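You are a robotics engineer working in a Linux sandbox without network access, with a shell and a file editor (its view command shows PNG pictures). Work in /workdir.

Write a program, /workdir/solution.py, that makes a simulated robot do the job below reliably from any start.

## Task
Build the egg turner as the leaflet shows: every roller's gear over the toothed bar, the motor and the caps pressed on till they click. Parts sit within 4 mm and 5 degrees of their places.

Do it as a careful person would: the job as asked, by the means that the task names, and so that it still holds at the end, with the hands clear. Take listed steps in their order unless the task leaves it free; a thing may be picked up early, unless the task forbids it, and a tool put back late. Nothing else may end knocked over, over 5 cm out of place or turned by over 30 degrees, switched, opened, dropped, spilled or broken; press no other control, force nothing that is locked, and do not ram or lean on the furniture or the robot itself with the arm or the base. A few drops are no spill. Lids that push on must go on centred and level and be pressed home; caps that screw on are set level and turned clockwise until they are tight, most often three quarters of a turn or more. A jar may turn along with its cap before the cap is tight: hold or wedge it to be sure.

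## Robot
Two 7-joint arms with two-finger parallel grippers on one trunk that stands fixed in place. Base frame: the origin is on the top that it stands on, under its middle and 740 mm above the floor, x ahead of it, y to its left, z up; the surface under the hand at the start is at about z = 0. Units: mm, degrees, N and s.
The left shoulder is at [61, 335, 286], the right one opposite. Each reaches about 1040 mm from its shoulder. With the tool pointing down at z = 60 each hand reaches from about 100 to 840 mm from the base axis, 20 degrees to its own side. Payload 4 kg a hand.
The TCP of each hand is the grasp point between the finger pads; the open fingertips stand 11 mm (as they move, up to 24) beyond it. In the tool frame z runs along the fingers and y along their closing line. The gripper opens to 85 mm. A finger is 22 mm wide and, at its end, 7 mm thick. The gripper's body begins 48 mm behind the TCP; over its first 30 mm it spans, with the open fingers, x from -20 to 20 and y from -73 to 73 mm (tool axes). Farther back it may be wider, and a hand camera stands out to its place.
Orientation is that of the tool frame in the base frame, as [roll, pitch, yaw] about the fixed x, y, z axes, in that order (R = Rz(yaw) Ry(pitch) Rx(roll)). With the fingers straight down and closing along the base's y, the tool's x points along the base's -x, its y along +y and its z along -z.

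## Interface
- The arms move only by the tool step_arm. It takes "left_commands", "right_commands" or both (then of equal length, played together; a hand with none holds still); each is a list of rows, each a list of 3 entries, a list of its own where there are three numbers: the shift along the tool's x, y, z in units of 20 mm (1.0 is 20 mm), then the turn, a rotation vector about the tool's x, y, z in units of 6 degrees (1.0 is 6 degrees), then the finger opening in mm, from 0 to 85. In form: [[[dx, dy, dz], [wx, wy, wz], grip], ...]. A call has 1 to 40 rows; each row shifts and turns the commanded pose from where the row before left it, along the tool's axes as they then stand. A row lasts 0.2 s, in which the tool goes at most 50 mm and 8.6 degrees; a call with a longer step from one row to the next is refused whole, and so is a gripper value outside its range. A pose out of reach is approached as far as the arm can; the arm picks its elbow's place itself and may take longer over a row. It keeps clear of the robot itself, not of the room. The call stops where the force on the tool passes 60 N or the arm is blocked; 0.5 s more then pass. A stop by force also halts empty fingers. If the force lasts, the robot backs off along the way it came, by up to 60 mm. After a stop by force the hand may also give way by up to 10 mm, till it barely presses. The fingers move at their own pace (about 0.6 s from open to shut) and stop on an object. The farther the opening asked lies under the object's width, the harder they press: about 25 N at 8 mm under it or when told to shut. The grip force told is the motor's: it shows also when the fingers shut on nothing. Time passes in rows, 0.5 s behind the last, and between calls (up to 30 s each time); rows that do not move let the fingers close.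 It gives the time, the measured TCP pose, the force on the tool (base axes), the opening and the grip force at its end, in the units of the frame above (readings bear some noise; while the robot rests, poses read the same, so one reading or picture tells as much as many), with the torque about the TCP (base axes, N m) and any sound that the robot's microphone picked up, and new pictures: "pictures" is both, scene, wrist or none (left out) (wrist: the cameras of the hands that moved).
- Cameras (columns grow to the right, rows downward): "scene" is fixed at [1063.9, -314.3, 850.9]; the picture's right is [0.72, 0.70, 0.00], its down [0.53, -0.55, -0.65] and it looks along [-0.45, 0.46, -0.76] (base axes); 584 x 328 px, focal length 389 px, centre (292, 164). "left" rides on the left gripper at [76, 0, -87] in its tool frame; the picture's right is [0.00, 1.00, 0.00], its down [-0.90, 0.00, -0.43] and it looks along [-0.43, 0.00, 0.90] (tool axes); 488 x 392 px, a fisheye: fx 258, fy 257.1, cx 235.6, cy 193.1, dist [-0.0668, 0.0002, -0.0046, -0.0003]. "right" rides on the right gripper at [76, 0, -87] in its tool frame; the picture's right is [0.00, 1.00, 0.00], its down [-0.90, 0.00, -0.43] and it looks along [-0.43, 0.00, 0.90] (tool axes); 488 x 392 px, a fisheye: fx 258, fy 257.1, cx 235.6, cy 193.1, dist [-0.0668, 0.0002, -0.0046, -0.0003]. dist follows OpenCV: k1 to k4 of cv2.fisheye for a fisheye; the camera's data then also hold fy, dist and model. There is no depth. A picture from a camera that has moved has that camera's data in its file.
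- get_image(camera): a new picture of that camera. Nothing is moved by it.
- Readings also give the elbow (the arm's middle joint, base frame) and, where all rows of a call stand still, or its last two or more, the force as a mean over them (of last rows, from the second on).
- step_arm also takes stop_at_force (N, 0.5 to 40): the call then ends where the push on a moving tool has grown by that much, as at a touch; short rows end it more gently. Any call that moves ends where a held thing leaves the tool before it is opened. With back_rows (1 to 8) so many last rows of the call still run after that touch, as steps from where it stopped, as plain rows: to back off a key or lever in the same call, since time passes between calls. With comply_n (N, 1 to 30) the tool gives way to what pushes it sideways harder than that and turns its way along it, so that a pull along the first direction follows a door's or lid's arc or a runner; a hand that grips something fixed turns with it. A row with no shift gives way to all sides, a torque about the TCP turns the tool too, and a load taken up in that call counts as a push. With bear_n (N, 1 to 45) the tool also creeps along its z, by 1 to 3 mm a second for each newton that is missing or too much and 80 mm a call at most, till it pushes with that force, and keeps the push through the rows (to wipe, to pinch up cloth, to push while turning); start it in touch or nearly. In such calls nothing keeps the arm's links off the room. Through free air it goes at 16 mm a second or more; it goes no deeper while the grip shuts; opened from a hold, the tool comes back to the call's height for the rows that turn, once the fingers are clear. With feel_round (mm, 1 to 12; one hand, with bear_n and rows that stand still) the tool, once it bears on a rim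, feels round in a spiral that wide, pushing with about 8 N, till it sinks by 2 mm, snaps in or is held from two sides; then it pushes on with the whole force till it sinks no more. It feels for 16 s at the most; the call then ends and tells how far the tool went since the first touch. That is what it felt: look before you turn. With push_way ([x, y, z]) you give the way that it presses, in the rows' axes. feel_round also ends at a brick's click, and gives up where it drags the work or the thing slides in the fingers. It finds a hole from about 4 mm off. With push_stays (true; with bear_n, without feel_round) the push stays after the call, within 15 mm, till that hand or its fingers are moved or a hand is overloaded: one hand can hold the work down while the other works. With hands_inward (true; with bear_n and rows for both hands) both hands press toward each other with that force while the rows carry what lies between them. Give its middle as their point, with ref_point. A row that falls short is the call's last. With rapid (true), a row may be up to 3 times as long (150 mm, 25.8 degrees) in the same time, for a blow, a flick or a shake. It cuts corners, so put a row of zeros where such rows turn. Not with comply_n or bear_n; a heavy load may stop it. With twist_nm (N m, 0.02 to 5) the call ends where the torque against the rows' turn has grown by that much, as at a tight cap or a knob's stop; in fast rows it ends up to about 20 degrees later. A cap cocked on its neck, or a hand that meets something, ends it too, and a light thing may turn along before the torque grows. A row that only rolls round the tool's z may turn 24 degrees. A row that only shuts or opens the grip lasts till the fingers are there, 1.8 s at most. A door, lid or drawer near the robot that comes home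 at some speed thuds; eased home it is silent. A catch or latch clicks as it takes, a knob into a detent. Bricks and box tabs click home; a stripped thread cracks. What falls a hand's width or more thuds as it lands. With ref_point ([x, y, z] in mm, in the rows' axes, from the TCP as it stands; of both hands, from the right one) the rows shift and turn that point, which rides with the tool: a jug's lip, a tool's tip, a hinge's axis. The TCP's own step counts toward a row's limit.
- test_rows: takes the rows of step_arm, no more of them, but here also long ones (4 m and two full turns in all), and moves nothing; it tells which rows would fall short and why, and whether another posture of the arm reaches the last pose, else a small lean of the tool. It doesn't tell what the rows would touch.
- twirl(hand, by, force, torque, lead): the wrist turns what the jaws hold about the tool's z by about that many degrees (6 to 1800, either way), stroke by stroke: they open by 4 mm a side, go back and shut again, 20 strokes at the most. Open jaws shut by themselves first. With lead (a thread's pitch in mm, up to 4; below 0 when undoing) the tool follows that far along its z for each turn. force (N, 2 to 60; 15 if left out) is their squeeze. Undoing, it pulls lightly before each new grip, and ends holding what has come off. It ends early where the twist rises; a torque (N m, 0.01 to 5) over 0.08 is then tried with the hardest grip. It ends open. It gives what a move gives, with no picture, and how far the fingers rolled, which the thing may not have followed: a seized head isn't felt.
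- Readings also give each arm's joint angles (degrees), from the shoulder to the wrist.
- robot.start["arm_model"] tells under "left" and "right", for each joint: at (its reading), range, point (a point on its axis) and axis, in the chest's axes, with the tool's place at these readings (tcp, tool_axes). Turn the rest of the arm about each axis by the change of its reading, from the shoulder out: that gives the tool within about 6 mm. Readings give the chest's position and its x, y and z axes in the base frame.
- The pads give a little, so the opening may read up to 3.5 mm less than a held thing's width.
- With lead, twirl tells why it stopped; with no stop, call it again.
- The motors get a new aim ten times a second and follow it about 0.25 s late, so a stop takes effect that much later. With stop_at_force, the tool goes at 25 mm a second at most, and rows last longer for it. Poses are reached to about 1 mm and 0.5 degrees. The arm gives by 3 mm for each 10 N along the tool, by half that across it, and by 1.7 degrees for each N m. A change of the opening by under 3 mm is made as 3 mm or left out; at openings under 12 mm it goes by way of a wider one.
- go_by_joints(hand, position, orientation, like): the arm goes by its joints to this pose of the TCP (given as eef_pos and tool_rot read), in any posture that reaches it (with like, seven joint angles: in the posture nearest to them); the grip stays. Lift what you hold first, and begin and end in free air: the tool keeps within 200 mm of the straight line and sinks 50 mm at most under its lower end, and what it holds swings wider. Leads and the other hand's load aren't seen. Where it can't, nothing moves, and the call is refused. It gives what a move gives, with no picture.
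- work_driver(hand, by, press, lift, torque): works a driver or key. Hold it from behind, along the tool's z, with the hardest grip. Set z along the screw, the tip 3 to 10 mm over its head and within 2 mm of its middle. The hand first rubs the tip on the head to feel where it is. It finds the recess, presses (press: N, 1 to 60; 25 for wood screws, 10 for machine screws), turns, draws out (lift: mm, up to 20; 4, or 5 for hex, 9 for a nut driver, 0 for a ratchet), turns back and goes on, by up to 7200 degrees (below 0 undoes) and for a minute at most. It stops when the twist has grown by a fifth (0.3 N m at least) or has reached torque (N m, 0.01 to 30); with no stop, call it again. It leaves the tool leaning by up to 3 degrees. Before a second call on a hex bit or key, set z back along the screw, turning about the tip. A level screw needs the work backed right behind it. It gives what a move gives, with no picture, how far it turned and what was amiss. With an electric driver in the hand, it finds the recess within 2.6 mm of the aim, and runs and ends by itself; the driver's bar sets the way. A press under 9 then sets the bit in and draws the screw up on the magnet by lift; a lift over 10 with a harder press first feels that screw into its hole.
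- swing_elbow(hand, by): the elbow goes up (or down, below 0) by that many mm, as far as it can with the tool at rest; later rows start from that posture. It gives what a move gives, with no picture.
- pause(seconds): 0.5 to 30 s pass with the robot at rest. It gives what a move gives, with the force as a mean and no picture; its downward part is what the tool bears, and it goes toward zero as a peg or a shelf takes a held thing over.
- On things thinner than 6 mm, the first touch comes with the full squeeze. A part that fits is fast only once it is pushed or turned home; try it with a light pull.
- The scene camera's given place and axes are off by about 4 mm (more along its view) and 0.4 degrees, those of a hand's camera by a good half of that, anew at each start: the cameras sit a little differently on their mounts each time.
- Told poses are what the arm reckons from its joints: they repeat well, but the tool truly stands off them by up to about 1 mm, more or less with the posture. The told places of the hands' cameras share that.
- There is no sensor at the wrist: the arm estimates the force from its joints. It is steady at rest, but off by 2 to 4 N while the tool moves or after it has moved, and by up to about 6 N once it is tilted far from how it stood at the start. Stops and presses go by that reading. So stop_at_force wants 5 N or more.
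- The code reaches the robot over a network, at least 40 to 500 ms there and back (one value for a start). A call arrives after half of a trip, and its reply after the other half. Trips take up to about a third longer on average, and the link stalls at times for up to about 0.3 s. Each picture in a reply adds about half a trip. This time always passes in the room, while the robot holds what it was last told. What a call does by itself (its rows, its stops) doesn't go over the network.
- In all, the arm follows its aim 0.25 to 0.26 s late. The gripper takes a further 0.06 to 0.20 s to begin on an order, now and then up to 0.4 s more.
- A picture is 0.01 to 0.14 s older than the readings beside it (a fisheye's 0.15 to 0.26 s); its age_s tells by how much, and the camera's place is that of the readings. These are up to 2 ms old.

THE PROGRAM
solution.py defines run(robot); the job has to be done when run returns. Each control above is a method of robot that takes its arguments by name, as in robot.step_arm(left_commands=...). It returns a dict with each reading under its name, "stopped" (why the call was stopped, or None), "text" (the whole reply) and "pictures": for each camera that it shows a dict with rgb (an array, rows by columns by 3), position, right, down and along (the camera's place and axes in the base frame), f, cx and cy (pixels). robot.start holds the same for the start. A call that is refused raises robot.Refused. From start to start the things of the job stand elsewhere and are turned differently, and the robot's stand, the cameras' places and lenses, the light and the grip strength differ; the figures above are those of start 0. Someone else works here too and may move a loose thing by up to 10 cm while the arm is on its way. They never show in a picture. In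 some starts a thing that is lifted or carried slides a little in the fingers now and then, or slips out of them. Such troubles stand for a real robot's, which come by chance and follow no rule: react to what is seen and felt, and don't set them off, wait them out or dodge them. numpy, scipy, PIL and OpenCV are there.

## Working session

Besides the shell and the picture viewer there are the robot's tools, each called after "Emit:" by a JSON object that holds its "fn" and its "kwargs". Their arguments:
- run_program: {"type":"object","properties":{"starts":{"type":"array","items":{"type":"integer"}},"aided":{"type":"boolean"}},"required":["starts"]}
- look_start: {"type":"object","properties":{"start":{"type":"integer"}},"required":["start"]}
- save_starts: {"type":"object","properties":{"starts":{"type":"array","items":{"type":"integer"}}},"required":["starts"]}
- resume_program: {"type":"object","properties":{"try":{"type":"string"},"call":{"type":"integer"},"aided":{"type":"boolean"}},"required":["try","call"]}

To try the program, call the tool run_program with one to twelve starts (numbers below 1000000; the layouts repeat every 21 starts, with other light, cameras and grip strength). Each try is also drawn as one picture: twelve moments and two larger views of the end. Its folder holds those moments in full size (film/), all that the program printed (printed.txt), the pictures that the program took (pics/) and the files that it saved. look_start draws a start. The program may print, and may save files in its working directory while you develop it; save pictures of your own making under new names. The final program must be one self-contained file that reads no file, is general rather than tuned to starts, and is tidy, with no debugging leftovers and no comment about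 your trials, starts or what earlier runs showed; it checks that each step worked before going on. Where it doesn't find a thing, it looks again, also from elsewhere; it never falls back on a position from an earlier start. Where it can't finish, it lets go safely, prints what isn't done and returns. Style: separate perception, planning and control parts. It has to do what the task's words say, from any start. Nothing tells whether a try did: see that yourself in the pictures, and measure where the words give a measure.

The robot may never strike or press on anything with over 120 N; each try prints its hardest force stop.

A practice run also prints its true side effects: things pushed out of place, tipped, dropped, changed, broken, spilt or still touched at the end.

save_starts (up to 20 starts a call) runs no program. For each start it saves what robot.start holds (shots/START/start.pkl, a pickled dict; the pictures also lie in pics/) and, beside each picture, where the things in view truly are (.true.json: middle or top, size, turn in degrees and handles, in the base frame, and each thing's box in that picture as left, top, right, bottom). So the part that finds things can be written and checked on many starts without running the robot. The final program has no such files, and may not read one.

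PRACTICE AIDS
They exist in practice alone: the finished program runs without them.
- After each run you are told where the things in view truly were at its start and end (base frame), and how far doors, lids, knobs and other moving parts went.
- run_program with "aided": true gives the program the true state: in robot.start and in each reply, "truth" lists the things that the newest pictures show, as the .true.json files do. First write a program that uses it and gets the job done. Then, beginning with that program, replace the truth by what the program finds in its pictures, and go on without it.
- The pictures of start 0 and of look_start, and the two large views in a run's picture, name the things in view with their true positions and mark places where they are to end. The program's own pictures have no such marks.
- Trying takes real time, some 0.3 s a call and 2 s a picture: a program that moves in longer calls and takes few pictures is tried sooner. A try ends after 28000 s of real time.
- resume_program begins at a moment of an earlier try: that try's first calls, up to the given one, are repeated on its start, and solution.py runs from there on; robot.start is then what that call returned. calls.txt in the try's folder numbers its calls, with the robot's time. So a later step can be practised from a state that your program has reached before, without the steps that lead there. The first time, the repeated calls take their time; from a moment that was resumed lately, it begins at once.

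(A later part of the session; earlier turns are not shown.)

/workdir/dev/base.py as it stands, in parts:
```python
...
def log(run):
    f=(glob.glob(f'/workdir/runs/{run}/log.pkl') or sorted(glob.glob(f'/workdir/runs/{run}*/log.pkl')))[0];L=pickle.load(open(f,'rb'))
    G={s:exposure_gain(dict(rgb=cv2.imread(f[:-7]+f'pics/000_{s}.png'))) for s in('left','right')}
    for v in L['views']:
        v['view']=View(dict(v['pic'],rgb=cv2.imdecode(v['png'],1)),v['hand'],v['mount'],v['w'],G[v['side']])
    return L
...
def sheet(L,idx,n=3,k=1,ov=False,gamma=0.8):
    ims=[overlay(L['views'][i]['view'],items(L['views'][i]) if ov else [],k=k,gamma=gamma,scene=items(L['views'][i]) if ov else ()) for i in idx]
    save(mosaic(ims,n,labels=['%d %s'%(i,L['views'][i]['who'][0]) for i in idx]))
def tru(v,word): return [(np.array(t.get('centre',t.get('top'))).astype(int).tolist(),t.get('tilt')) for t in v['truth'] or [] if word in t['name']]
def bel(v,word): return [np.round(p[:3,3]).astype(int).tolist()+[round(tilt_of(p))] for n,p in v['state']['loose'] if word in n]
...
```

Emit:
{"fn": "run_program", "kwargs": {"starts": [811,815,819,823,827,831], "aided": true}}

```text
start 811: the program ran to its end; ended at 938 s after 430 calls; force stops 0; side effects: none; picture: runs/030_start811/film.png
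truly, at the start (base frame, mm): toothed bar middle [580.0, 380.0, 41.0], turned -180.0 degrees; egg roller middle [711.0, -135.0, 26.0], turned -180.0 degrees; egg roller middle [659.0, -135.0, 26.0], turned -180.0 degrees; egg roller middle [607.0, -135.0, 26.0], turned -180.0 degrees; egg roller middle [555.0, -135.0, 26.0], turned -180.0 degrees; egg roller middle [503.0, -135.0, 26.0], turned -180.0 degrees; egg roller middle [451.0, -135.0, 26.0], turned -180.0 degrees; keeper strip middle [580.0, 430.0, 23.0], turned -180.0 degrees; lane divider middle [580.0, 532.0, 24.0], turned -180.0 degrees; keeper strip middle [580.0, 482.0, 23.0], turned -180.0 degrees; lane divider middle [580.0, 578.0, 24.0], turned -180.0 degrees; drive arm middle [690.0, 300.0, 22.0], turned 90.0 degrees; push cap middle [678.0, 98.0, 17.0], turned 88.0 degrees; push cap middle [635.0, -19.0, 17.0], turned -123.0 degrees; push cap middle [702.0, 332.0, 17.0], turned 160.0 degrees; push cap middle [649.0, 336.0, 17.0], turned -108.0 degrees
truly, at the end (base frame, mm): toothed bar middle [463.0, 176.0, 35.0], turned 90.0 degrees; egg roller middle [531.0, 61.0, 33.0], turned 90.0 degrees; egg roller middle [531.0, 97.0, 33.0], turned 90.0 degrees; egg roller middle [529.0, 133.0, 33.0], turned 90.0 degrees; egg roller middle [531.0, 240.0, 33.0], turned 90.0 degrees; egg roller middle [530.0, 205.0, 33.0], turned 90.0 degrees; egg roller middle [532.0, 169.0, 33.0], turned 90.0 degrees; keeper strip middle [449.0, 150.0, 47.0], turned 90.0 degrees; lane divider middle [511.0, 151.0, 61.0], turned 90.0 degrees; keeper strip middle [613.0, 150.0, 47.0], turned 90.0 degrees; lane divider middle [561.0, 151.0, 61.0], turned 90.0 degrees; drive arm middle [497.0, 305.0, 48.0], turned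 91.0 degrees; push cap middle [613.0, 267.0, 59.0], turned 104.0 degrees; push cap middle [449.0, 267.0, 59.0], turned -115.0 degrees; push cap middle [449.0, 33.0, 59.0], turned -141.0 degrees; push cap middle [613.0, 33.0, 59.0], turned 177.0 degrees
413 v160 t904] pick left lane divider cost 0.0 [580. 578.  24.]
  held 1.00/1.00/65  [-0.  -0.1 -0.1  0.   0.1 -0. ]
  down lane divider [ 0.3 -0.5  0. ] [-2.4 -1.   1.8] False
  gap 0.4 0.98/1.00/66
  check lane divider 0.97/0.94/352 [0.1 0.8 0.2] [-0.8  0.8  0.8]
  review drive arm 0.91/1.00/183 [-0.1 -0.2  0.3] [-0.1 -0.1  0.6]
  review lane divider 0.97/0.81/525 [-0.3  0.2  0.1] [0.2 0.2 0.9]
  review lane divider 0.98/1.00/391 [0.1 0.8 0.1] [-0.3  0.8  0.1]
The egg turner is built.
cpu 95

start 815: the program ran to its end; ended at 1640 s after 524 calls; force stops 0; side effects: none; picture: runs/030_start815/film.png
truly, at the start (base frame, mm): toothed bar middle [580.0, 380.0, 41.0], turned -180.0 degrees; egg roller middle [711.0, -135.0, 26.0], turned -180.0 degrees; egg roller middle [659.0, -135.0, 26.0], turned -180.0 degrees; egg roller middle [607.0, -135.0, 26.0], turned -180.0 degrees; egg roller middle [555.0, -135.0, 26.0], turned -180.0 degrees; egg roller middle [503.0, -135.0, 26.0], turned -180.0 degrees; egg roller middle [451.0, -135.0, 26.0], turned -180.0 degrees; keeper strip middle [580.0, 430.0, 23.0], turned -180.0 degrees; lane divider middle [580.0, 532.0, 24.0], turned -180.0 degrees; keeper strip middle [580.0, 482.0, 23.0], turned -180.0 degrees; lane divider middle [580.0, 578.0, 24.0], turned -180.0 degrees; drive arm middle [690.0, 300.0, 22.0], turned 90.0 degrees; push cap middle [612.0, -5.0, 17.0], turned -102.0 degrees; push cap middle [726.0, 158.0, 17.0],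 turned 26.0 degrees; push cap middle [727.0, 106.0, 17.0], turned -174.0 degrees; push cap middle [732.0, -15.0, 17.0], turned -78.0 degrees
truly, at the end (base frame, mm): toothed bar middle [462.0, 176.0, 35.0], turned 90.0 degrees; egg roller middle [531.0, 59.0, 33.0], turned 90.0 degrees; egg roller middle [531.0, 96.0, 33.0], turned 90.0 degrees; egg roller middle [531.0, 132.0, 33.0], turned 90.0 degrees; egg roller middle [531.0, 240.0, 33.0], turned 90.0 degrees; egg roller middle [531.0, 203.0, 33.0], turned -90.0 degrees; egg roller middle [531.0, 167.0, 33.0], turned 90.0 degrees; keeper strip middle [449.0, 149.0, 47.0], turned 90.0 degrees; lane divider middle [510.0, 149.0, 61.0], turned 90.0 degrees; keeper strip middle [613.0, 150.0, 47.0], turned 90.0 degrees; lane divider middle [560.0, 150.0, 61.0], turned 90.0 degrees; drive arm middle [497.0, 304.0, 48.0], turned -90.0 degrees; push cap middle [449.0, 266.0, 59.0], turned -66.0 degrees; push cap middle [613.0, 267.0, 59.0], turned 40.0 degrees; push cap middle [449.0, 32.0, 59.0], turned -157.0 degrees; push cap middle [613.0, 33.0, 59.0], turned -55.0 degrees
598] pick left lane divider cost 0.0 [580. 579.  24.]
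  held 1.00/1.00/78  [ 0.  -0.1 -0.1  0.   0.1 -0.1]
  down lane divider [-0.3 -0.4  0.2] [ 0.3 -2.7  1.8] False
  gap 0.3 1.00/1.00/77
  check lane divider 0.97/0.84/357 [-0.8  0.4  0.1] [-0.8  0.4  1.4]
  review drive arm 0.86/0.98/168 [ 0.2 -1.3  1.4] [ 0.2 -0.9  2.5]
  review lane divider 0.98/0.89/387 [-0.3 -0.5  1.2] [-0.7 -0.5  1.1]
  review lane divider 0.99/0.93/522 [-0.6 -0.7  1.2] [-0.5 -0.7  1.7]
The egg turner is built.
cpu 346

start 819: the program ran to its end; ended at 2506 s after 963 calls; force stops 0; side effects: et roller5 on the floor; picture: runs/030_start819/film.png
truly, at the start (base frame, mm): toothed bar middle [580.0, 380.0, 41.0], turned -180.0 degrees; egg roller middle [711.0, -135.0, 26.0], turned -180.0 degrees; egg roller middle [659.0, -135.0, 26.0], turned -180.0 degrees; egg roller middle [607.0, -135.0, 26.0], turned -180.0 degrees; egg roller middle [555.0, -135.0, 26.0], turned -180.0 degrees; egg roller middle [503.0, -135.0, 26.0], turned -180.0 degrees; egg roller middle [451.0, -135.0, 26.0], turned -180.0 degrees; keeper strip middle [580.0, 430.0, 23.0], turned -180.0 degrees; lane divider middle [580.0, 532.0, 24.0], turned -180.0 degrees; keeper strip middle [580.0, 482.0, 23.0], turned -180.0 degrees; lane divider middle [580.0, 578.0, 24.0], turned -180.0 degrees; drive arm middle [690.0, 300.0, 22.0], turned 90.0 degrees; push cap middle [662.0, -22.0, 17.0], turned -104.0 degrees; push cap middle [609.0, -22.0, 17.0], turned 85.0 degrees; push cap middle [757.0, 59.0, 8.0], turned 86.0 degrees; push cap middle [758.0, 157.0, 8.0], turned -93.0 degrees
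truly, at the end (base frame, mm): toothed bar middle [553.0, 217.0, 31.0], turned 143.0 degrees; egg roller middle [711.0, -135.0, 26.0], turned 180.0 degrees; egg roller middle [659.0, -135.0, 26.0], turned 180.0 degrees; egg roller middle [607.0, -135.0, 26.0], turned 180.0 degrees; egg roller middle [555.0, -135.0, 26.0], turned 180.0 degrees; egg roller middle [503.0, -135.0, 26.0], turned 180.0 degrees; keeper strip middle [452.0, 149.0, 47.0], turned 90.0 degrees; lane divider middle [515.0, 151.0, 65.0], turned 90.0 degrees; keeper strip middle [588.0, 145.0, 57.0], turned 104.0 degrees; lane divider middle [580.0, 578.0, 24.0], turned -180.0 degrees; drive arm middle [691.0, 300.0, 22.0], turned 90.0 degrees; push cap middle [616.0, 266.0, 59.0], turned -60.0 degrees; push cap middle [452.0, 266.0, 59.0], turned 68.0 degrees; push cap middle [617.0, 32.0, 59.0], turned -50.0 degrees; push cap middle [452.0, 32.0, 59.0], turned -140.0 degrees; turner motor middle [534.0, 304.0, 35.0], turned -91.0 degrees
0.8 1.2 0.7] [0.8 1.  9.8]
Trouble: a lane divider doesn't sit in its place.
[c942 v353 t2469] recover 
[c946 v355 t2476] pick left lane divider cost 0.0 [515. 151.  65.]
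  held 0.98/1.00/101  [-0.3  0.  -0.  -0.  -0.  -0. ]
  down lane divider [0.4 0.2 3.8] [-0.2  0.5  8.6] False
  gap 4.0 0.99/1.00/101
  check lane divider 0.91/0.88/384 [0.6 1.9 0.7] [0.5 1.7 9.6]
Trouble: a lane divider doesn't sit in its place.
[c960 v360 t2500] recover 
GAVE UP <lambda> []
The egg turner is built.
cpu 709

start 823: the program ran to its end; ended at 1100 s after 477 calls; force stops 0; side effects: none; picture: runs/030_start823/film.png
truly, at the start (base frame, mm): toothed bar middle [581.0, 380.0, 41.0], turned 180.0 degrees; egg roller middle [710.0, -135.0, 26.0], turned 180.0 degrees; egg roller middle [658.0, -135.0, 26.0], turned 180.0 degrees; egg roller middle [606.0, -135.0, 26.0], turned 180.0 degrees; egg roller middle [554.0, -135.0, 26.0], turned 180.0 degrees; egg roller middle [502.0, -135.0, 26.0], turned 180.0 degrees; egg roller middle [450.0, -135.0, 26.0], turned 180.0 degrees; keeper strip middle [580.0, 430.0, 23.0], turned 180.0 degrees; lane divider middle [580.0, 532.0, 24.0], turned 180.0 degrees; keeper strip middle [580.0, 482.0, 23.0], turned 180.0 degrees; lane divider middle [580.0, 578.0, 24.0], turned 180.0 degrees; drive arm middle [690.0, 300.0, 22.0], turned 90.0 degrees; push cap middle [666.0, 14.0, 17.0], turned -134.0 degrees; push cap middle [580.0, -10.0, 17.0], turned -108.0 degrees; push cap middle [718.0, 89.0, 17.0], turned 20.0 degrees; push cap middle [726.0, 159.0, 17.0], turned -168.0 degrees
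truly, at the end (base frame, mm): toothed bar middle [463.0, 175.0, 35.0], turned 90.0 degrees; egg roller middle [531.0, 60.0, 33.0], turned 90.0 degrees; egg roller middle [531.0, 96.0, 33.0], turned 90.0 degrees; egg roller middle [531.0, 132.0, 33.0], turned 90.0 degrees; egg roller middle [530.0, 240.0, 33.0], turned 90.0 degrees; egg roller middle [531.0, 204.0, 33.0], turned 90.0 degrees; egg roller middle [531.0, 167.0, 33.0], turned 90.0 degrees; keeper strip middle [449.0, 149.0, 47.0], turned 90.0 degrees; lane divider middle [510.0, 149.0, 61.0], turned 90.0 degrees; keeper strip middle [613.0, 149.0, 47.0], turned 90.0 degrees; lane divider middle [561.0, 150.0, 61.0], turned 90.0 degrees; drive arm middle [496.0, 304.0, 48.0], turned 90.0 degrees; push cap middle [613.0, 267.0, 59.0], turned -101.0 degrees; push cap middle [449.0, 33.0, 59.0], turned -65.0 degrees; push cap middle [613.0, 33.0, 59.0], turned 33.0 degrees; push cap middle [449.0, 267.0, 59.0], turned 101.0 degrees
t1064] pick left lane divider cost 0.0 [580. 578.  24.]
  held 0.95/1.00/107  [-0.6 -0.  -0.1  0.   0.2 -0. ]
  down lane divider [ 0.2 -0.6  1.2] [-1.8 -1.4  2.7] True
  gap 1.8 0.98/1.00/108
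  check lane divider 0.97/0.81/356 [ 0.4  0.6 -0.4] [-0.5  0.6  0.7]
  review drive arm 0.89/0.95/183 [-0.1 -0.7  0.4] [-0.1 -0.6  1. ]
  review lane divider 0.98/0.81/521 [ 0.4 -1.5  0.4] [-0.9 -1.5  0.6]
  review lane divider 0.99/0.94/387 [0.2 0.8 0.6] [ 0.   0.8 -0.4]
The egg turner is built.
cpu 106

start 827: the program ran to its end; ended at 1178 s after 486 calls; force stops 0; side effects: none; picture: runs/030_start827/film.png
truly, at the start (base frame, mm): toothed bar middle [581.0, 380.0, 41.0], turned 180.0 degrees; egg roller middle [710.0, -135.0, 26.0], turned 180.0 degrees; egg roller middle [658.0, -135.0, 26.0], turned 180.0 degrees; egg roller middle [606.0, -135.0, 26.0], turned 180.0 degrees; egg roller middle [554.0, -135.0, 26.0], turned 180.0 degrees; egg roller middle [502.0, -135.0, 26.0], turned 180.0 degrees; egg roller middle [450.0, -135.0, 26.0], turned 180.0 degrees; keeper strip middle [580.0, 430.0, 23.0], turned 180.0 degrees; lane divider middle [580.0, 532.0, 24.0], turned 180.0 degrees; keeper strip middle [580.0, 482.0, 23.0], turned 180.0 degrees; lane divider middle [580.0, 578.0, 24.0], turned 180.0 degrees; drive arm middle [690.0, 300.0, 22.0], turned 90.0 degrees; push cap middle [717.0, 123.0, 17.0], turned 42.0 degrees; push cap middle [722.0, 349.0, 17.0], turned -42.0 degrees; push cap middle [748.0, 257.0, 8.0], turned -79.0 degrees; push cap middle [698.0, 174.0, 17.0], turned -9.0 degrees
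truly, at the end (base frame, mm): toothed bar middle [463.0, 176.0, 35.0], turned 90.0 degrees; egg roller middle [531.0, 60.0, 33.0], turned 90.0 degrees; egg roller middle [531.0, 97.0, 33.0], turned 90.0 degrees; egg roller middle [531.0, 133.0, 33.0], turned 90.0 degrees; egg roller middle [531.0, 241.0, 33.0], turned -90.0 degrees; egg roller middle [532.0, 204.0, 33.0], turned 90.0 degrees; egg roller middle [532.0, 169.0, 33.0], turned 90.0 degrees; keeper strip middle [449.0, 150.0, 47.0], turned 90.0 degrees; lane divider middle [511.0, 150.0, 61.0], turned 90.0 degrees; keeper strip middle [612.0, 150.0, 47.0], turned 90.0 degrees; lane divider middle [561.0, 151.0, 61.0], turned 90.0 degrees; drive arm middle [497.0, 305.0, 48.0], turned 90.0 degrees; push cap middle [449.0, 268.0, 59.0], turned 103.0 degrees; push cap middle [448.0, 34.0, 59.0], turned -42.0 degrees; push cap middle [612.0, 33.0, 59.0], turned 59.0 degrees; push cap middle [613.0, 267.0, 59.0], turned 7.0 degrees
4 t1141] pick left lane divider cost 0.0 [581. 579.  22.]
  held 0.99/1.00/101  [ 0.  -0.  -0.   0.   0.1 -0. ]
  down lane divider [ 0.4 -0.5 -0.1] [ 0.7 -3.9  1.8] False
  gap 0.2 1.00/1.00/101
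  check lane divider 0.97/0.94/356 [0.4 0.6 0.9] [-0.5  0.6  1.6]
  review drive arm 0.92/1.00/178 [-0.1 -0.8  0.2] [-0.1 -0.7  1.1]
  review lane divider 0.96/0.77/530 [ 0.7 -0.8  0.2] [ 0.5 -0.8  1. ]
  review lane divider 0.98/0.95/401 [0.5 0.7 0.6] [-0.4  0.7  0.5]
The egg turner is built.
cpu 109

start 831: the program ran to its end; ended at 1492 s after 484 calls; force stops 0; side effects: none; picture: runs/030_start831/film.png
truly, at the start (base frame, mm): toothed bar middle [580.0, 380.0, 41.0], turned -180.0 degrees; egg roller middle [711.0, -135.0, 26.0], turned -180.0 degrees; egg roller middle [659.0, -135.0, 26.0], turned -180.0 degrees; egg roller middle [607.0, -135.0, 26.0], turned -180.0 degrees; egg roller middle [555.0, -135.0, 26.0], turned -180.0 degrees; egg roller middle [503.0, -135.0, 26.0], turned -180.0 degrees; egg roller middle [451.0, -135.0, 26.0], turned -180.0 degrees; keeper strip middle [580.0, 430.0, 23.0], turned -180.0 degrees; lane divider middle [580.0, 532.0, 24.0], turned -180.0 degrees; keeper strip middle [580.0, 482.0, 23.0], turned -180.0 degrees; lane divider middle [580.0, 578.0, 24.0], turned -180.0 degrees; drive arm middle [690.0, 300.0, 22.0], turned 90.0 degrees; push cap middle [646.0, -20.0, 17.0], turned 83.0 degrees; push cap middle [714.0, 165.0, 17.0], turned 179.0 degrees; push cap middle [706.0, 230.0, 17.0], turned 175.0 degrees; push cap middle [730.0, 20.0, 17.0], turned 12.0 degrees
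truly, at the end (base frame, mm): toothed bar middle [462.0, 176.0, 35.0], turned 90.0 degrees; egg roller middle [531.0, 60.0, 33.0], turned 90.0 degrees; egg roller middle [530.0, 96.0, 33.0], turned 90.0 degrees; egg roller middle [530.0, 132.0, 33.0], turned 90.0 degrees; egg roller middle [531.0, 240.0, 33.0], turned 90.0 degrees; egg roller middle [531.0, 204.0, 33.0], turned 90.0 degrees; egg roller middle [531.0, 168.0, 33.0], turned 90.0 degrees; keeper strip middle [449.0, 149.0, 47.0], turned 90.0 degrees; lane divider middle [511.0, 149.0, 61.0], turned 90.0 degrees; keeper strip middle [613.0, 150.0, 47.0], turned 90.0 degrees; lane divider middle [560.0, 151.0, 61.0], turned 90.0 degrees; drive arm middle [690.0, 300.0, 22.0], turned 91.0 degrees; push cap middle [449.0, 33.0, 59.0], turned 125.0 degrees; push cap middle [449.0, 267.0, 59.0], turned -9.0 degrees; push cap middle [613.0, 267.0, 59.0], turned -169.0 degrees; push cap middle [613.0, 33.0, 59.0], turned 40.0 degrees
.00/100  [-0.5  0.  -0.  -0.  -0.  -0. ]
  down lane divider [ 0.5  0.1 -0.2] [-0.3  1.7  1.4] True
  gap 0.1 1.00/1.00/100
  check lane divider 0.94/0.93/453 [ 0.7 -1.   0.5] [ 0.9 -1.   1.1]
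[c469 v192 t1460] pick left lane divider cost 0.0 [580. 577.  24.]
  held 1.00/1.00/63  [-0.2 -0.1 -0.1  0.   0.1  0. ]
  down lane divider [ 0.5 -0.3  0.4] [-2.6 -0.7  3.7] False
  gap 0.4 1.00/1.00/106
  check lane divider 0.98/0.94/355 [-0.4  0.8  0.3] [-0.4  0.8  1. ]
The egg turner is built.
cpu 518
```

```bash
cd /workdir; for s in 819 831 815; do echo "=== $s"; grep -E "DROP|^Trouble|GAVE|pick|set_down|hand_over|survey" runs/030_start$s/printed.txt | grep -v "Trouble: dropped" | cut -c1-110 > /tmp/p$s.txt; done; head -34 /tmp/p819.txt; echo; echo === 831; grep -n -A22 "DROP motor" /tmp/p831.txt | cut -c1-110; echo === 815; grep -E "DROP|Trouble" /tmp/p815.txt | cut -c1-80
```

```text
=== 819
=== 831
=== 815
[c19 v14 t105] pick left toothed bar cost 0.0 [581. 380.  18.]
  DROP toothed bar row 8 [460. 328. 140.]
Trouble: a toothed bar isn't where it was.
[c39 v21 t185] survey 
Trouble: a toothed bar isn't where it was.
[c53 v31 t287] survey 
Trouble: a toothed bar isn't where it was.
[c67 v41 t397] survey 
[c79 v51 t491] pick left toothed bar cost 3.1 [535. 233.  61.]
Trouble: the fingers didn't shut on the toothed bar.
Trouble: a toothed bar isn't where it was.
[c94 v58 t581] survey 
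[c105 v67 t659] pick left toothed bar cost 1.2 [535. 238.  59.]
Trouble: the fingers didn't shut on the toothed bar.
[c118 v74 t728] pick left toothed bar cost 1.2 [546. 225.  56.]
Trouble: the toothed bar has been moved.
[c123 v77 t754] pick left toothed bar cost 1.2 [545. 226.  56.]
Trouble: the toothed bar has been moved.
[c128 v80 t780] pick left toothed bar cost 1.2 [545. 226.  57.]
Trouble: the fingers didn't shut on the toothed bar.
[c137 v83 t814] pick left toothed bar cost 2.5 [543. 228.  57.]
Trouble: the toothed bar has been moved.
[c142 v86 t840] pick left toothed bar cost 2.5 [545. 226.  56.]
Trouble: the toothed bar has been moved.
GAVE UP advance ['toothed bar']
[c147 v89 t865] pick left roller cost 1.0 [ 451. -136.   25.]
  DROP roller row 2 [466. -62. 140.]
[c163 v94 t895] pick left roller cost 1.0 [ 449. -137.   26.]
Trouble: the left arm didn't arrive: stopped in row 6 (left hand): the force on the tool changed by as much as
Trouble: the left arm didn't arrive: stopped in row 6 (left hand): the force on the tool changed by as much as
Trouble: the left arm didn't arrive: stopped in row 6 (left hand): the force on the tool changed by as much as
[c180 v98 t925] set_down 
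[c186 v100 t938] pick left roller cost 0.0 [705. 199.  21.]
  DROP roller row 7 [563. 229. 140.]

=== 831
29:  DROP motor row 3 [710. 183.  87.]
30-Trouble: a motor isn't where it was.
31-[c346 v134 t864] survey 
32-Trouble: no motor is in sight.
33-[c353 v138 t911] survey 
34-Trouble: no motor is in sight.
35-[c360 v142 t958] survey 
36-Trouble: no motor is in sight.
37-[c367 v146 t1004] survey 
38-Trouble: no motor is in sight.
39-[c374 v150 t1052] survey 
40-Trouble: no motor is in sight.
41-[c381 v154 t1100] survey 
42-Trouble: no motor is in sight.
43-[c388 v158 t1147] survey 
44-Trouble: no motor is in sight.
45-[c395 v162 t1194] survey 
46-Trouble: no motor is in sight.
47-[c402 v166 t1242] survey 
48-Trouble: no motor is in sight.
49-[c409 v170 t1288] survey 
50-Trouble: no motor is in sight.
51-GAVE UP advance ['motor']
=== 815
  DROP toothed bar row 2 [456. 369. 140.]
Trouble: the toothed bar didn't go down into its place.
  DROP roller row 4 [509. -36. 140.]
  DROP roller row 3 [473. -50. 140.]
  DROP keeper strip row 6 [538. 286. 140.]
  DROP cap row 6 [659. 182.  90.]
  DROP cap row 1 [681.   6. 103.]
  DROP motor row 6 [531. 306. 112.]
Trouble: a motor isn't where it was.
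Trouble: no motor is in sight.
Trouble: no motor is in sight.
Trouble: no motor is in sight.
Trouble: no motor is in sight.
Trouble: no motor is in sight.
  DROP drive arm row 1 [635. 302. 140.]
  DROP lane divider row 9 [542. 247. 140.]
```

```bash
cd /workdir; ls; cat mk.sh; wc -l src/*.py; ls runs | tail -20
```

```text
dev
mk.sh
pics
runs
shots
solution.py
src
src_bak1
src_bak2
src_bak3
src_bak4
src_bak5
src_bak6
start0
v
#!/bin/bash
cd /workdir
if [ "$1" = final ]; then cat src/*.py | grep -v "^ *note(" > solution.py; else cat src/*.py dev/hook.py $2 > solution.py; fi
python -m pyflakes solution.py 2>/dev/null | head; python -c "import ast;ast.parse(open('/workdir/solution.py').read())"
    87 src/00_head.py
   226 src/10_shapes.py
   231 src/20_see.py
   158 src/25_find.py
   348 src/28_world.py
   443 src/30_plan.py
   144 src/40_control.py
   461 src/50_job.py
  2098 total
028_start505
028_start508
029_start123456
029_start13458
029_start24680
029_start31337
029_start45007
029_start58213
029_start654321
029_start66601
029_start7001
029_start77123
029_start88888
029_start90210
030_start811
030_start815
030_start819
030_start823
030_start827
030_start831
```

```bash
cd /workdir; cat dev/base.py | head -120
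```

```text
import sys,glob,pickle,time,types
sys.path.insert(0,'/workdir/dev')
from geo import mosaic,save
for f in sorted(glob.glob('/workdir/src/*.py')): exec(compile(open(f).read(),f,'exec'))
np.set_printoptions(precision=2,suppress=True,linewidth=170)
M0=pose_of(np.array([[0,1,0],[-0.9028,0,-0.4301],[-0.4301,0,0.9028]]).T,[75.7,0,-87.25]);M0[:3,:3]=Rotation.from_matrix(M0[:3,:3]).as_matrix()
STARTS=(0,1,2,3,4,5,8,10,13,14,18,19)
def data(st,run='009'):
    D=pickle.load(open(f'/workdir/runs/{run}_start{st}/shots.pkl','rb'))
    try: M=pickle.load(open('/workdir/dev/mounts.pkl','rb'))
    except Exception: M={}
    for s in D['shots']: s['view']=View(s['pic'],s['pose'],M.get((st,s['side']),M0),s['w'])
    return D
def P(T): return np.r_[T[:3,3],Rotation.from_matrix(T[:3,:3]).as_euler('xyz',degrees=True)]
def overlay(view,items,k=2,around=None,half=(60,45),scene=(),gamma=1.0):
    im=cv2.resize((255*(np.clip(view.rgb,0,255)/255)**gamma).astype(np.uint8),None,fx=k,fy=k,interpolation=cv2.INTER_CUBIC)
    for shape,pose in items:
        _,px,n=outline(view,shape,pose,scene)
        for p in px:
            q=(p+.5)*k-.5;cv2.circle(im,(int(q[0]*16),int(q[1]*16)),10,(255,0,255),-1,cv2.LINE_AA,4)
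    if around is not None:
        u=view.project(np.array(around,float));x=int(np.clip(u[0]-half[0],0,488-2*half[0]));y=int(np.clip(u[1]-half[1],0,392-2*half[1]))
        im=im[y*k:(y+2*half[1])*k,x*k:(x+2*half[0])*k]
    return im
KN={k.name:k for k,_ in KIT}
def log(run):
    f=(glob.glob(f'/workdir/runs/{run}/log.pkl') or sorted(glob.glob(f'/workdir/runs/{run}*/log.pkl')))[0];L=pickle.load(open(f,'rb'))
    G={s:exposure_gain(dict(rgb=cv2.imread(f[:-7]+f'pics/000_{s}.png'))) for s in('left','right')}
    for v in L['views']:
        v['view']=View(dict(v['pic'],rgb=cv2.imdecode(v['png'],1)),v['hand'],v['mount'],v['w'],G[v['side']])
    return L
def calls(L,a,b):
    for i in range(a,min(b,len(L['calls']))):
        c=L['calls'][i];t=c['text'];snd=[l for l in t.split('\n') if not l.startswith(('left','right','time','chest','pic'))]
        print(i+1,c['side'][0],'%.0f'%c['t'],c['who'],np.round(c['pose'][:3,3],1),'yaw %.0f lean %.1f'%(yaw_of(c['pose']),180-tilt_of(c['pose'])),'d',np.round((c['pose']-c['aim'])[:3,3],1) if c['aim'] is not None else '','w',c['w'],'F',c['f'],' '.join(snd)[:200])
def world_of(s):
    w=World();w.frame,w.board=s['frame'],s['board'];w.loose=[Thing(KN[n],p) for n,p in s['loose']];w.fitted=[Thing(KN[n],p) for n,p in s['fitted']];return w
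def items(v):
    s=v['state'];out=[(KN[n].shape,p) for n,p in s['loose']]
    if s['frame'] is not None: out+=[(KN[n].shape,s['frame']@p) for n,p in s['fitted']]+[(FRAME.shape,s['frame'])]
    if s['held']: out.append((KN[s['held']].shape,v['hand']@s['hold']))
    return out
def sheet(L,idx,n=3,k=1,ov=False,gamma=0.8):
    ims=[overlay(L['views'][i]['view'],items(L['views'][i]) if ov else [],k=k,gamma=gamma,scene=items(L['views'][i]) if ov else ()) for i in idx]
    save(mosaic(ims,n,labels=['%d %s'%(i,L['views'][i]['who'][0]) for i in idx]))
def tru(v,word): return [(np.array(t.get('centre',t.get('top'))).astype(int).tolist(),t.get('tilt')) for t in v['truth'] or [] if word in t['name']]
def bel(v,word): return [np.round(p[:3,3]).astype(int).tolist()+[round(tilt_of(p))] for n,p in v['state']['loose'] if word in n]
def news(L):
    "true places outside the frame that were never seen before"
    known={};out=[]
    for i,v in enumerate(L['views']):
        F=v['state']['frame']
        for t in v['truth'] or []:
            c=np.array(t.get('centre',t.get('top')),float);k=known.setdefault(t['name'],[])
            if all(np.linalg.norm(c-o)>5 for o in k):
                k.append(c)
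                if i>11 and not (abs(apply(inverse(F),c)[:2]-(30,0))<(165,95)).all(): out.append((i,v['who'][0],t['name'],c.astype(int).tolist(),t.get('yaw'),t.get('tilt')))
    return out
def plot(series,xr,yr,size=(700,260),title=''):
    im=np.full((size[1],size[0],3),255,np.uint8)
    def px(x,y): return int((x-xr[0])/(xr[1]-xr[0])*(size[0]-1)),int((yr[1]-y)/(yr[1]-yr[0])*(size[1]-1))
    for y in range(int(yr[0]),int(yr[1])+1): cv2.line(im,px(xr[0],y),px(xr[1],y),(120,)*3 if y==0 else (225,)*3,1)
    for (x,y,m),c in zip(series,((200,0,0),(0,140,0),(0,0,220),(0,0,0))):
        p=[px(a,b) for a,b in zip(x,y)];cv2.polylines(im,[np.array(p)],False,c,1,cv2.LINE_AA)
        for q,k in zip(p,m):
            if k: cv2.circle(im,q,3,c,-1)
    cv2.putText(im,title,(5,15),0,.5,(0,0,0));return im
```

```bash
cd /workdir/dev; cat > t.py <<'E'
from base import *
L=log('030_start831')
V=L['views']
for i in range(124,min(150,len(V))):
    v=V[i];print(i,v['who'][:2],v['side'],v['call'],np.round(v['hand'][:3,3]),v['state']['held'],bel(v,'motor'),tru(v,'motor'))
sheet(L,list(range(128,140)),n=4)
E
python t.py; cat ../runs/030_start831/printed.txt | tail -30
```

```text
124 ['examine', 'choose'] left 312 [781.  23.  59.] None [[730, 93, 8, 0]] []
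125 ['examine', 'choose'] left 313 [652.  36.  89.] None [[730, 93, 8, 0]] []
126 ['pick', 'g'] left 314 [726.  22.  58.] None [[730, 93, 8, 0]] []
127 ['line_up', 'lower'] left 320 [608.  33. 108.] cap [[730, 93, 8, 0]] []
128 ['examine', 'choose'] left 328 [721. 124.  72.] None [[730, 93, 8, 0]] []
129 ['examine', 'choose'] left 329 [661.  52.  81.] None [[730, 93, 8, 0]] []
130 ['pick', 'g'] left 330 [726.  93.  79.] None [[729, 93, 8, 0]] []
131 ['examine', 'choose'] left 342 [730. 203.  72.] None [[713, 182, 9, 0]] []
132 ['examine', 'choose'] left 343 [633. 180.  82.] None [[713, 182, 9, 0]] []
133 ['examine', 'choose'] left 344 [691. 187. 222.] None [[713, 182, 9, 0]] []
134 ['look_over', 'survey'] left 347 [603. 390. 199.] None [] []
135 ['look_over', 'survey'] left 348 [604. 170. 199.] None [] []
136 ['look_over', 'survey'] right 350 [ 603. -290.  200.] None [] []
137 ['look_over', 'survey'] right 351 [603. -50. 199.] None [] []
138 ['look_over', 'survey'] right 354 [ 503. -110.  199.] None [] []
139 ['look_over', 'survey'] right 355 [503. 130. 198.] None [] []
140 ['look_over', 'survey'] left 357 [504. 569. 199.] None [] []
141 ['look_over', 'survey'] left 358 [504. 350. 199.] None [] []
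142 ['look_over', 'survey'] left 361 [554. 480. 278.] None [] []
143 ['look_over', 'survey'] left 362 [554. 260. 280.] None [] []
144 ['look_over', 'survey'] right 364 [ 554. -200.  279.] None [] []
145 ['look_over', 'survey'] right 365 [553.  39. 279.] None [] []
146 ['look_over', 'survey'] right 368 [ 604. -291.  200.] None [] []
147 ['look_over', 'survey'] right 369 [603. -50. 199.] None [] []
148 ['look_over', 'survey'] left 371 [603. 390. 199.] None [] []
149 ['look_over', 'survey'] left 372 [603. 171. 199.] None [] []
Trouble: no motor is in sight.
[c400 v166 t1209] recover 
[c402 v166 t1242] survey 
Trouble: no motor is in sight.
[c407 v170 t1256] recover 
[c409 v170 t1288] survey 
Trouble: no motor is in sight.
[c414 v174 t1303] recover 
GAVE UP advance ['motor']
[c418 v176 t1341] pick left lane divider cost 0.0 [580. 531.  24.]
  DROP lane divider row 2 [594. 467. 140.]
Trouble: dropped.
[c426 v177 t1354] recover 
[c434 v181 t1374] pick left lane divider cost 0.0 [581. 546.  23.]
[c439 v182 t1383] set_down 
[c445 v184 t1396] pick left lane divider cost -5.0 [579. 379.  21.]
[c450 v185 t1404] hand_over 
  held 0.83/1.00/163  [-0.2  0.1  0.  -0.  -0.   0.4]
  held 1.00/1.00/100  [-0.5  0.  -0.  -0.  -0.  -0. ]
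  down lane divider [ 0.5  0.1 -0.2] [-0.3  1.7  1.4] True
  gap 0.1 1.00/1.00/100
  check lane divider 0.94/0.93/453 [ 0.7 -1.   0.5] [ 0.9 -1.   1.1]
[c469 v192 t1460] pick left lane divider cost 0.0 [580. 577.  24.]
  held 1.00/1.00/63  [-0.2 -0.1 -0.1  0.   0.1  0. ]
  down lane divider [ 0.5 -0.3  0.4] [-2.6 -0.7  3.7] False
  gap 0.4 1.00/1.00/106
  check lane divider 0.98/0.94/355 [-0.4  0.8  0.3] [-0.4  0.8  1. ]
The egg turner is built.
cpu 518
                                                                                                                                                                                                                                                                                                                                                                                                                                                                                                                                                                                                                                                                                                                                                                                                                                                                                                                                                                                                                                                                                                                                                                                                                                                                                                                                                                                                                                                                                                                                                                                                                                                                                                                                                                                                                                                                                                                                                                                                                      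                                                          
```

```bash
cd /workdir; cat src/00_head.py src/10_shapes.py
```

```text
"""Build the egg turner of the leaflet with two arms and their hand cameras.

Parts of the program: the kit's shapes, perception (finding and fitting those shapes in
pictures), planning (grasps, free places, routes), control (the arms) and the job itself.
Lengths are in mm and angles in degrees. A pose is a 4 x 4 matrix in the base frame.
"""
import contextlib
import dataclasses
import functools
import itertools

import cv2
import numpy as np
from scipy.ndimage import map_coordinates, maximum_filter1d
from scipy.spatial import ConvexHull
from scipy.spatial.transform import Rotation


# ======================================================================================
# Poses
# ======================================================================================

def pose_of(axes, place):
    pose = np.eye(4)
    pose[:3, :3], pose[:3, 3] = axes, place
    return pose


def shift(x=0.0, y=0.0, z=0.0):
    return pose_of(np.eye(3), (x, y, z))


def turn(axis, angle):
    return pose_of(Rotation.from_euler(axis, angle, degrees=True).as_matrix(), (0, 0, 0))


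def flat(x, y, z, yaw=0.0):
    return shift(x, y, z) @ turn("z", yaw)


def nudge(six):
    """The pose made of a shift and a rotation vector."""
    return pose_of(Rotation.from_rotvec(np.radians(six[3:6])).as_matrix(), six[:3])


def six_of(pose):
    return np.r_[pose[:3, 3], np.degrees(Rotation.from_matrix(pose[:3, :3]).as_rotvec())]


def inverse(pose):
    return pose_of(pose[:3, :3].T, -pose[:3, :3].T @ pose[:3, 3])


def apply(pose, points):
    return np.asarray(points, float) @ pose[:3, :3].T + pose[:3, 3]


def on_side(pose):
    return abs(pose[2, 1]) > 0.72


def yaw_of(pose):
    """The heading of a pose's x axis, read off its y axis where that is level enough, so a lean doesn't matter."""
    if on_side(pose):
        return float(np.degrees(np.arctan2(pose[1, 0], pose[0, 0])))
    upright = 1.0 if pose[2, 2] > 0 else -1.0
    return float(np.degrees(np.arctan2(-upright * pose[0, 1], upright * pose[1, 1])))


def tilt_of(pose):
    return float(np.degrees(np.arccos(np.clip(pose[2, 2], -1, 1))))


def wrap(angle, period=360.0):
    return (angle + period / 2) % period - period / 2


def apart(a, b):
    """The level distance between two poses."""
    return float(np.hypot(*(a[:2, 3] - b[:2, 3])))


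def hand_pose(place, yaw, lean=0.0):
    """Fingers down, the camera's side toward yaw; a lean swings the fingers toward that side."""
    return flat(*place, yaw) @ turn("x", 180) @ turn("y", lean)


# ======================================================================================
# Shapes
# ======================================================================================

def box(xs, ys, zs):
    return np.array(list(itertools.product(xs, ys, zs)), float)


def lathe(profile, at=(0, 0, 0), axis=2, sides=20):
    """The corners of a round solid, from (radius, height) pairs along one axis."""
    angles = (np.arange(sides) + 0.5) * 2 * np.pi / sides
    grow = 2 / (1 + np.cos(np.pi / sides))
    corners = [(grow * r * np.cos(a), grow * r * np.sin(a), h) for r, h in profile for a in angles]
    return np.roll(corners, (axis + 1) % 3, axis=1) + np.asarray(at, float)


def merlons(ends, gaps, gap, across, top, chamfer):
    """The pieces of a wall along x that stand between chamfered gaps."""
    pieces = []
    for start, end in zip([ends[0]] + [g + gap / 2 for g in gaps],
                          [g - gap / 2 for g in gaps] + [ends[1]]):
        narrow = (start + chamfer * (start != ends[0]), end - chamfer * (end != ends[1]))
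        pieces.append(np.vstack([box((start, end), across, (1, top - 3)), box(narrow, across, [top])]))
    return pieces


class Shape:
    """A union of convex solids. The coloured ones give the outline that is sought in pictures."""

    def __init__(self, coloured, others=(), spacing=2.5, ends_only=False):
        self.solids = list(coloured) + list(others)
        self.coloured = len(coloured)
        self.corners = np.vstack(self.solids)
        self.low, self.high = self.corners.min(0), self.corners.max(0)
        hulls = [ConvexHull(solid) for solid in self.solids]
        faces = [np.unique(np.round(hull.equations, 5), axis=0) for hull in hulls]
        self.planes = np.vstack(faces)
        self.firsts = np.cumsum([0] + [len(f) for f in faces[:-1]])
        samples = [sample for hull in hulls[:self.coloured] for sample in self._edge_samples(hull, spacing)
                   if not ends_only or abs(sample[1][0]) < 0.5]
        self.points, self.tangents, self.normals = (np.array(c) for c in zip(*samples))
        edges = np.array([point for hull in hulls for point, _, _ in self._edge_samples(hull, spacing)])
        self.skin = edges[self.distance(edges) > -0.1]

    @staticmethod
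    def _edge_samples(hull, spacing):
        normals = hull.equations[:, :3]
        for face, (corners, neighbours) in enumerate(zip(hull.simplices, hull.neighbors)):
            for k, other in enumerate(neighbours):
                if other > face and normals[face] @ normals[other] < 0.9999:
                    a, b = hull.points[np.delete(corners, k)]
                    length = np.linalg.norm(b - a)
                    count = max(1, int(length / spacing))
                    for share in (np.arange(count) + 0.5) / count:
                        yield a + (b - a) * share, (b - a) / length, (normals[face], normals[other])

    def distance(self, points):
        """About how far each point lies outside the shape; below zero inside it."""
        heights = points @ self.planes[:, :3].T + self.planes[:, 3]
        return np.maximum.reduceat(heights, self.firsts, axis=1).min(1)

    def cast(self, pose, eye, rays, coloured_only=False):
        """How far along each ray the shape is met when it stands at pose; inf for a miss."""
        eye, rays = apply(inverse(pose), eye), rays @ pose[:3, :3] + 1e-9
        near, far = np.sort([(self.low - eye) / rays, (self.high - eye) / rays], axis=0)
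        close = np.nonzero((near.max(1) < far.min(1)) & (far.min(1) > 0))[0]
        depth = np.full(len(rays), np.inf)
        for batch in np.array_split(close, 1 + len(close) // 4000) if len(close) else ():
            slope = rays[batch] @ self.planes[:, :3].T + 1e-12
            reach = -(self.planes[:, :3] @ eye + self.planes[:, 3]) / slope
            enter = np.maximum.reduceat(np.where(slope < 0, reach, -np.inf), self.firsts, axis=1)
            leave = np.minimum.reduceat(np.where(slope > 0, reach, np.inf), self.firsts, axis=1)
            hits = np.where((enter < leave) & (enter > 0), enter, np.inf)
            depth[batch] = hits[:, :self.coloured if coloured_only else None].min(1)
        return depth


def clearance(points, obstacles):
    """How far the nearest of the points stays from the obstacles, up to 20 mm."""
    least = 20.0
    for shape, pose in obstacles:
        local = apply(inverse(pose), points)
        local = local[((local > shape.low - least) & (local < shape.high + least)).all(1)]
        if len(local):
            least = min(least, shape.distance(local).min())
    return least


# The frame's x runs toward the motor's platform and its y toward the rear wall.
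FLOOR, WALL_TOP, PIN_TOP = 3.0, 33.0, 51.0
NOTCHES = (-90, -54, -18, 18, 54, 90)
SLOTS = (-30, 20)
PINS = tuple(itertools.product((-117, 117), (-82, 82)))
MOTOR_X, BAR_Y, BAR_PIN_X, MOTOR_TOP = 155.0, 68.0, 129.7, 30.0
SCREWS = ((13.5, 17.5, MOTOR_TOP), (-13.5, -17.5, MOTOR_TOP))
BOARD_THICKNESS = 9.2


def pin(x, y, foot, top, radius=3.0):
    return lathe([(radius, foot), (radius, top - 2), (radius - 1.2, top)], (x, y, 0), sides=12)


def frame_shape():
    solids = [box((-130, 190), (-90, 90), (0, FLOOR)), box((-130, -122), (44, 74), (0, 18)),
              box((-120, 184.5), (58.5, 61.5), (1, 7)), box((130, 184.5), (74, 77), (1, 7)),
              pin(MOTOR_X, 0, 1, 10, 5)]
    for side in (-1, 1):
        long_wall, end_wall = (74 * side, 90 * side), (122 * side, 130 * side)
        solids += [box((-130, 130), long_wall, (0, 20.3)), box(end_wall, (-54, 44), (0, 43)),
                   box((141.5, 168.5), (27 * side, 29 * side), (1, 7))]
        solids += merlons((-130, 130), NOTCHES, 6.6, long_wall, WALL_TOP, 3)
        solids += [piece[:, (1, 0, 2)] for piece in merlons((-54, 44), SLOTS, 5, end_wall, 53, 2)]
    return Shape(solids + [pin(x, y, 20, PIN_TOP) for x, y in PINS])


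def wooden_rests():
    """The racks on the board that carries the kit; the board's top is at z = 0."""
    rests = [box((-157, 157), (y - 5, y + 5), (-1, 18)) for y in (-394, -234)]
    for side in (-1, 1):
        rests += [box((76 * side, 84 * side), (177, 330), (-1, 10)),
                  box((76 * side, 84 * side), (336, 416), (-1, 12)),
                  box((110 + 18 * side, 110 + 26 * side), (106, 136), (-1, 8))]
    return rests


def bar_layers():
    """The toothed bar with the tower at its end, and the tower's top, which is lit differently."""
    rack, tower = box((-138.5, 138.5), (-5.5, 5.5), (0, 7)), box((114.5, 138.5), (-5.5, 5.5), (1, 30))
    top, bar_pin = box((114.5, 138.5), (-5.5, 5.5), (29.9, 30)), pin(BAR_PIN_X, 0, 30, 43)
    return (Shape([rack, tower], [bar_pin]), "red"), (Shape([top], [bar_pin], 1.0, ends_only=True), "any")


def motor_layers():
    """The motor's rounded lid, its brass shaft and the two dark screws in the lid."""
    def level(inset, z):
        return box((inset - 20, 20 - inset), (inset - 25, 25 - inset), [z])

    lid = np.vstack([level(0.6, MOTOR_TOP - 2.2), level(2.2, MOTOR_TOP - 0.6), level(4.5, MOTOR_TOP)])
    body = np.vstack([level(0, 0), level(0, MOTOR_TOP - 4.5), level(0.7, MOTOR_TOP - 2.2)])
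    shaft = pin(0, 0, MOTOR_TOP, 43.3)
    screws = [lathe([(2.2, 0), (2.2, 0.2)], at, sides=12) for at in SCREWS]
    return ((Shape([lid], [body, shaft]), "any"), (Shape([shaft], spacing=1), "yellow"),
            (Shape(screws, [shaft]), "dark"))


def fingertip(opening):
    """How far the fingertips stand beyond the TCP: they swing on links as they close."""
    link = 57.15
    return 11 + np.sqrt(link ** 2 - (opening / 2 - 5) ** 2) - np.sqrt(link ** 2 - 37.6 ** 2)


@functools.cache
def gripper_shape(opening):
    """The hand in its tool frame, at an opening in whole millimetres."""
    tip, inner = fingertip(opening), opening / 2
    solids = [box((-20, 20), (-45, 45), (-80, -51)), lathe([(46, -230), (46, -85), (36, -70)], sides=12)]
    for side in (-1, 1):
        solids += [box((-11, 11), (side * inner, side * (inner + 7.5)), (tip - 37, tip)),
                   box((-8, 8), (side * inner, side * (inner + 13.5)), (tip - 44, tip - 5)),
                   np.vstack([box((-14, 14), (side * inner, side * (inner + 15)), [tip - 37]),
                              box((-14, 14), [side * (inner + 32)], [tip - 45]),
                              box((-20, 20), (side * 5, side * 70), (-84, -68))])]
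    return Shape(solids + [box((50, 100), (-22, 22), (-130, -98))], spacing=5)


@dataclasses.dataclass(frozen=True, eq=False)
class Kind:
    """What is known of one sort of thing."""
    name: str
    layers: tuple               # (shape, colour) pairs; the first shape is the whole thing
    height: float = 0.0         # of its origin over the board, where the kit offers it
    hues: tuple = None
    contrast: float = 15.0      # the least step in its colour that counts as an edge
    tolerance: float = 0.8      # how many pixels an edge may lie off its outline
    reversible: bool = False    # whether half a turn about the upright leaves it the same
    topples: bool = False       # whether it is a strip that may come to lie on its side
    play: float = 3.0           # how far off its seat it may seem to be while it sits there

    @property
    def shape(self):
        return self.layers[0][0]

    @property
    def colour(self):
        return self.layers[0][1]

    @property
    def body(self):
        """The corners of the coloured solids that make up most of its length."""
        solids = self.shape.solids[:self.shape.coloured]
        return np.vstack([solid for solid in solids if np.ptp(solid[:, 0]) > self.shape.high[0]])

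    @property
    def middle(self):
        return (self.body.min(0) + self.body.max(0)) / 2


TABLE_SHAPE = Shape([box((0, 1200), (-1000, 1000), (-50, 0))], spacing=500)
RESTS = Shape(wooden_rests(), spacing=10)
BOARD = Kind("board", ((Shape([box((-160, 160), (-430, 430), (-BOARD_THICKNESS, 0))], spacing=8), "dark"),),
             reversible=True)
FRAME = Kind("frame", ((frame_shape(), "white"),))
BAR = Kind("toothed bar", bar_layers(), height=10, hues=(-20, 14), topples=True, play=4)
ROLLER = Kind("roller",
              ((Shape([lathe([(11, -72.5), (11, 62)], axis=0)],
                      [lathe([(12.3, 62), (12.3, 72.5)], axis=0),
                       lathe([(2.25, -88), (2.25, 88)], axis=0, sides=8)]), "yellow"),),
              height=17, hues=(38, 68), play=5)
KEEPER = Kind("keeper strip", ((Shape([box((-130, 130), (-8, 8), (-4, 4))], spacing=2), "blue"),),
              height=14, hues=(195, 245), contrast=10, reversible=True, topples=True, play=4.5)
DRIVE_ARM = Kind("drive arm", ((Shape([box((-43, 43), (-9, 9), (-4.3, 4.3))], spacing=1.5), "orange"),),
                 height=12.5, hues=(13, 36), contrast=7, tolerance=1.0, reversible=True, topples=True)
DIVIDER = Kind("lane divider",
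               ((Shape([box((-130, 130), (-2, 2), (-6.5, 14.5)), box((-120.5, 120.5), (-2, 2), (-14.5, 0))],
                       spacing=2), "green"),),
               height=14.5, hues=(85, 175), contrast=8, reversible=True, topples=True, play=4)
CAP = Kind("cap", ((Shape([lathe([(7.6, -7.5), (8.5, 4), (8.5, 6.5), (7.5, 7.5)], sides=32)], spacing=1.5),
                    "soot"),), height=7.5, contrast=6, reversible=True)
MOTOR = Kind("motor", motor_layers(), contrast=10, tolerance=1.2, reversible=True)
OPEN_PADS = Kind("finger pads",
                 ((Shape([box((-11.1, 8.4), (42.8 * side, 51.1 * side), (-25, 11)) for side in (-1, 1)],
                         [box(xs, (inner * side, 70 * side), zs) for side in (-1, 1)
                          for xs, inner, zs in (((-14, 14), 42, (-50, -16)), ((-8, 12), 46, (-30, 4)))],
                         spacing=1), "any"),), contrast=40)
```

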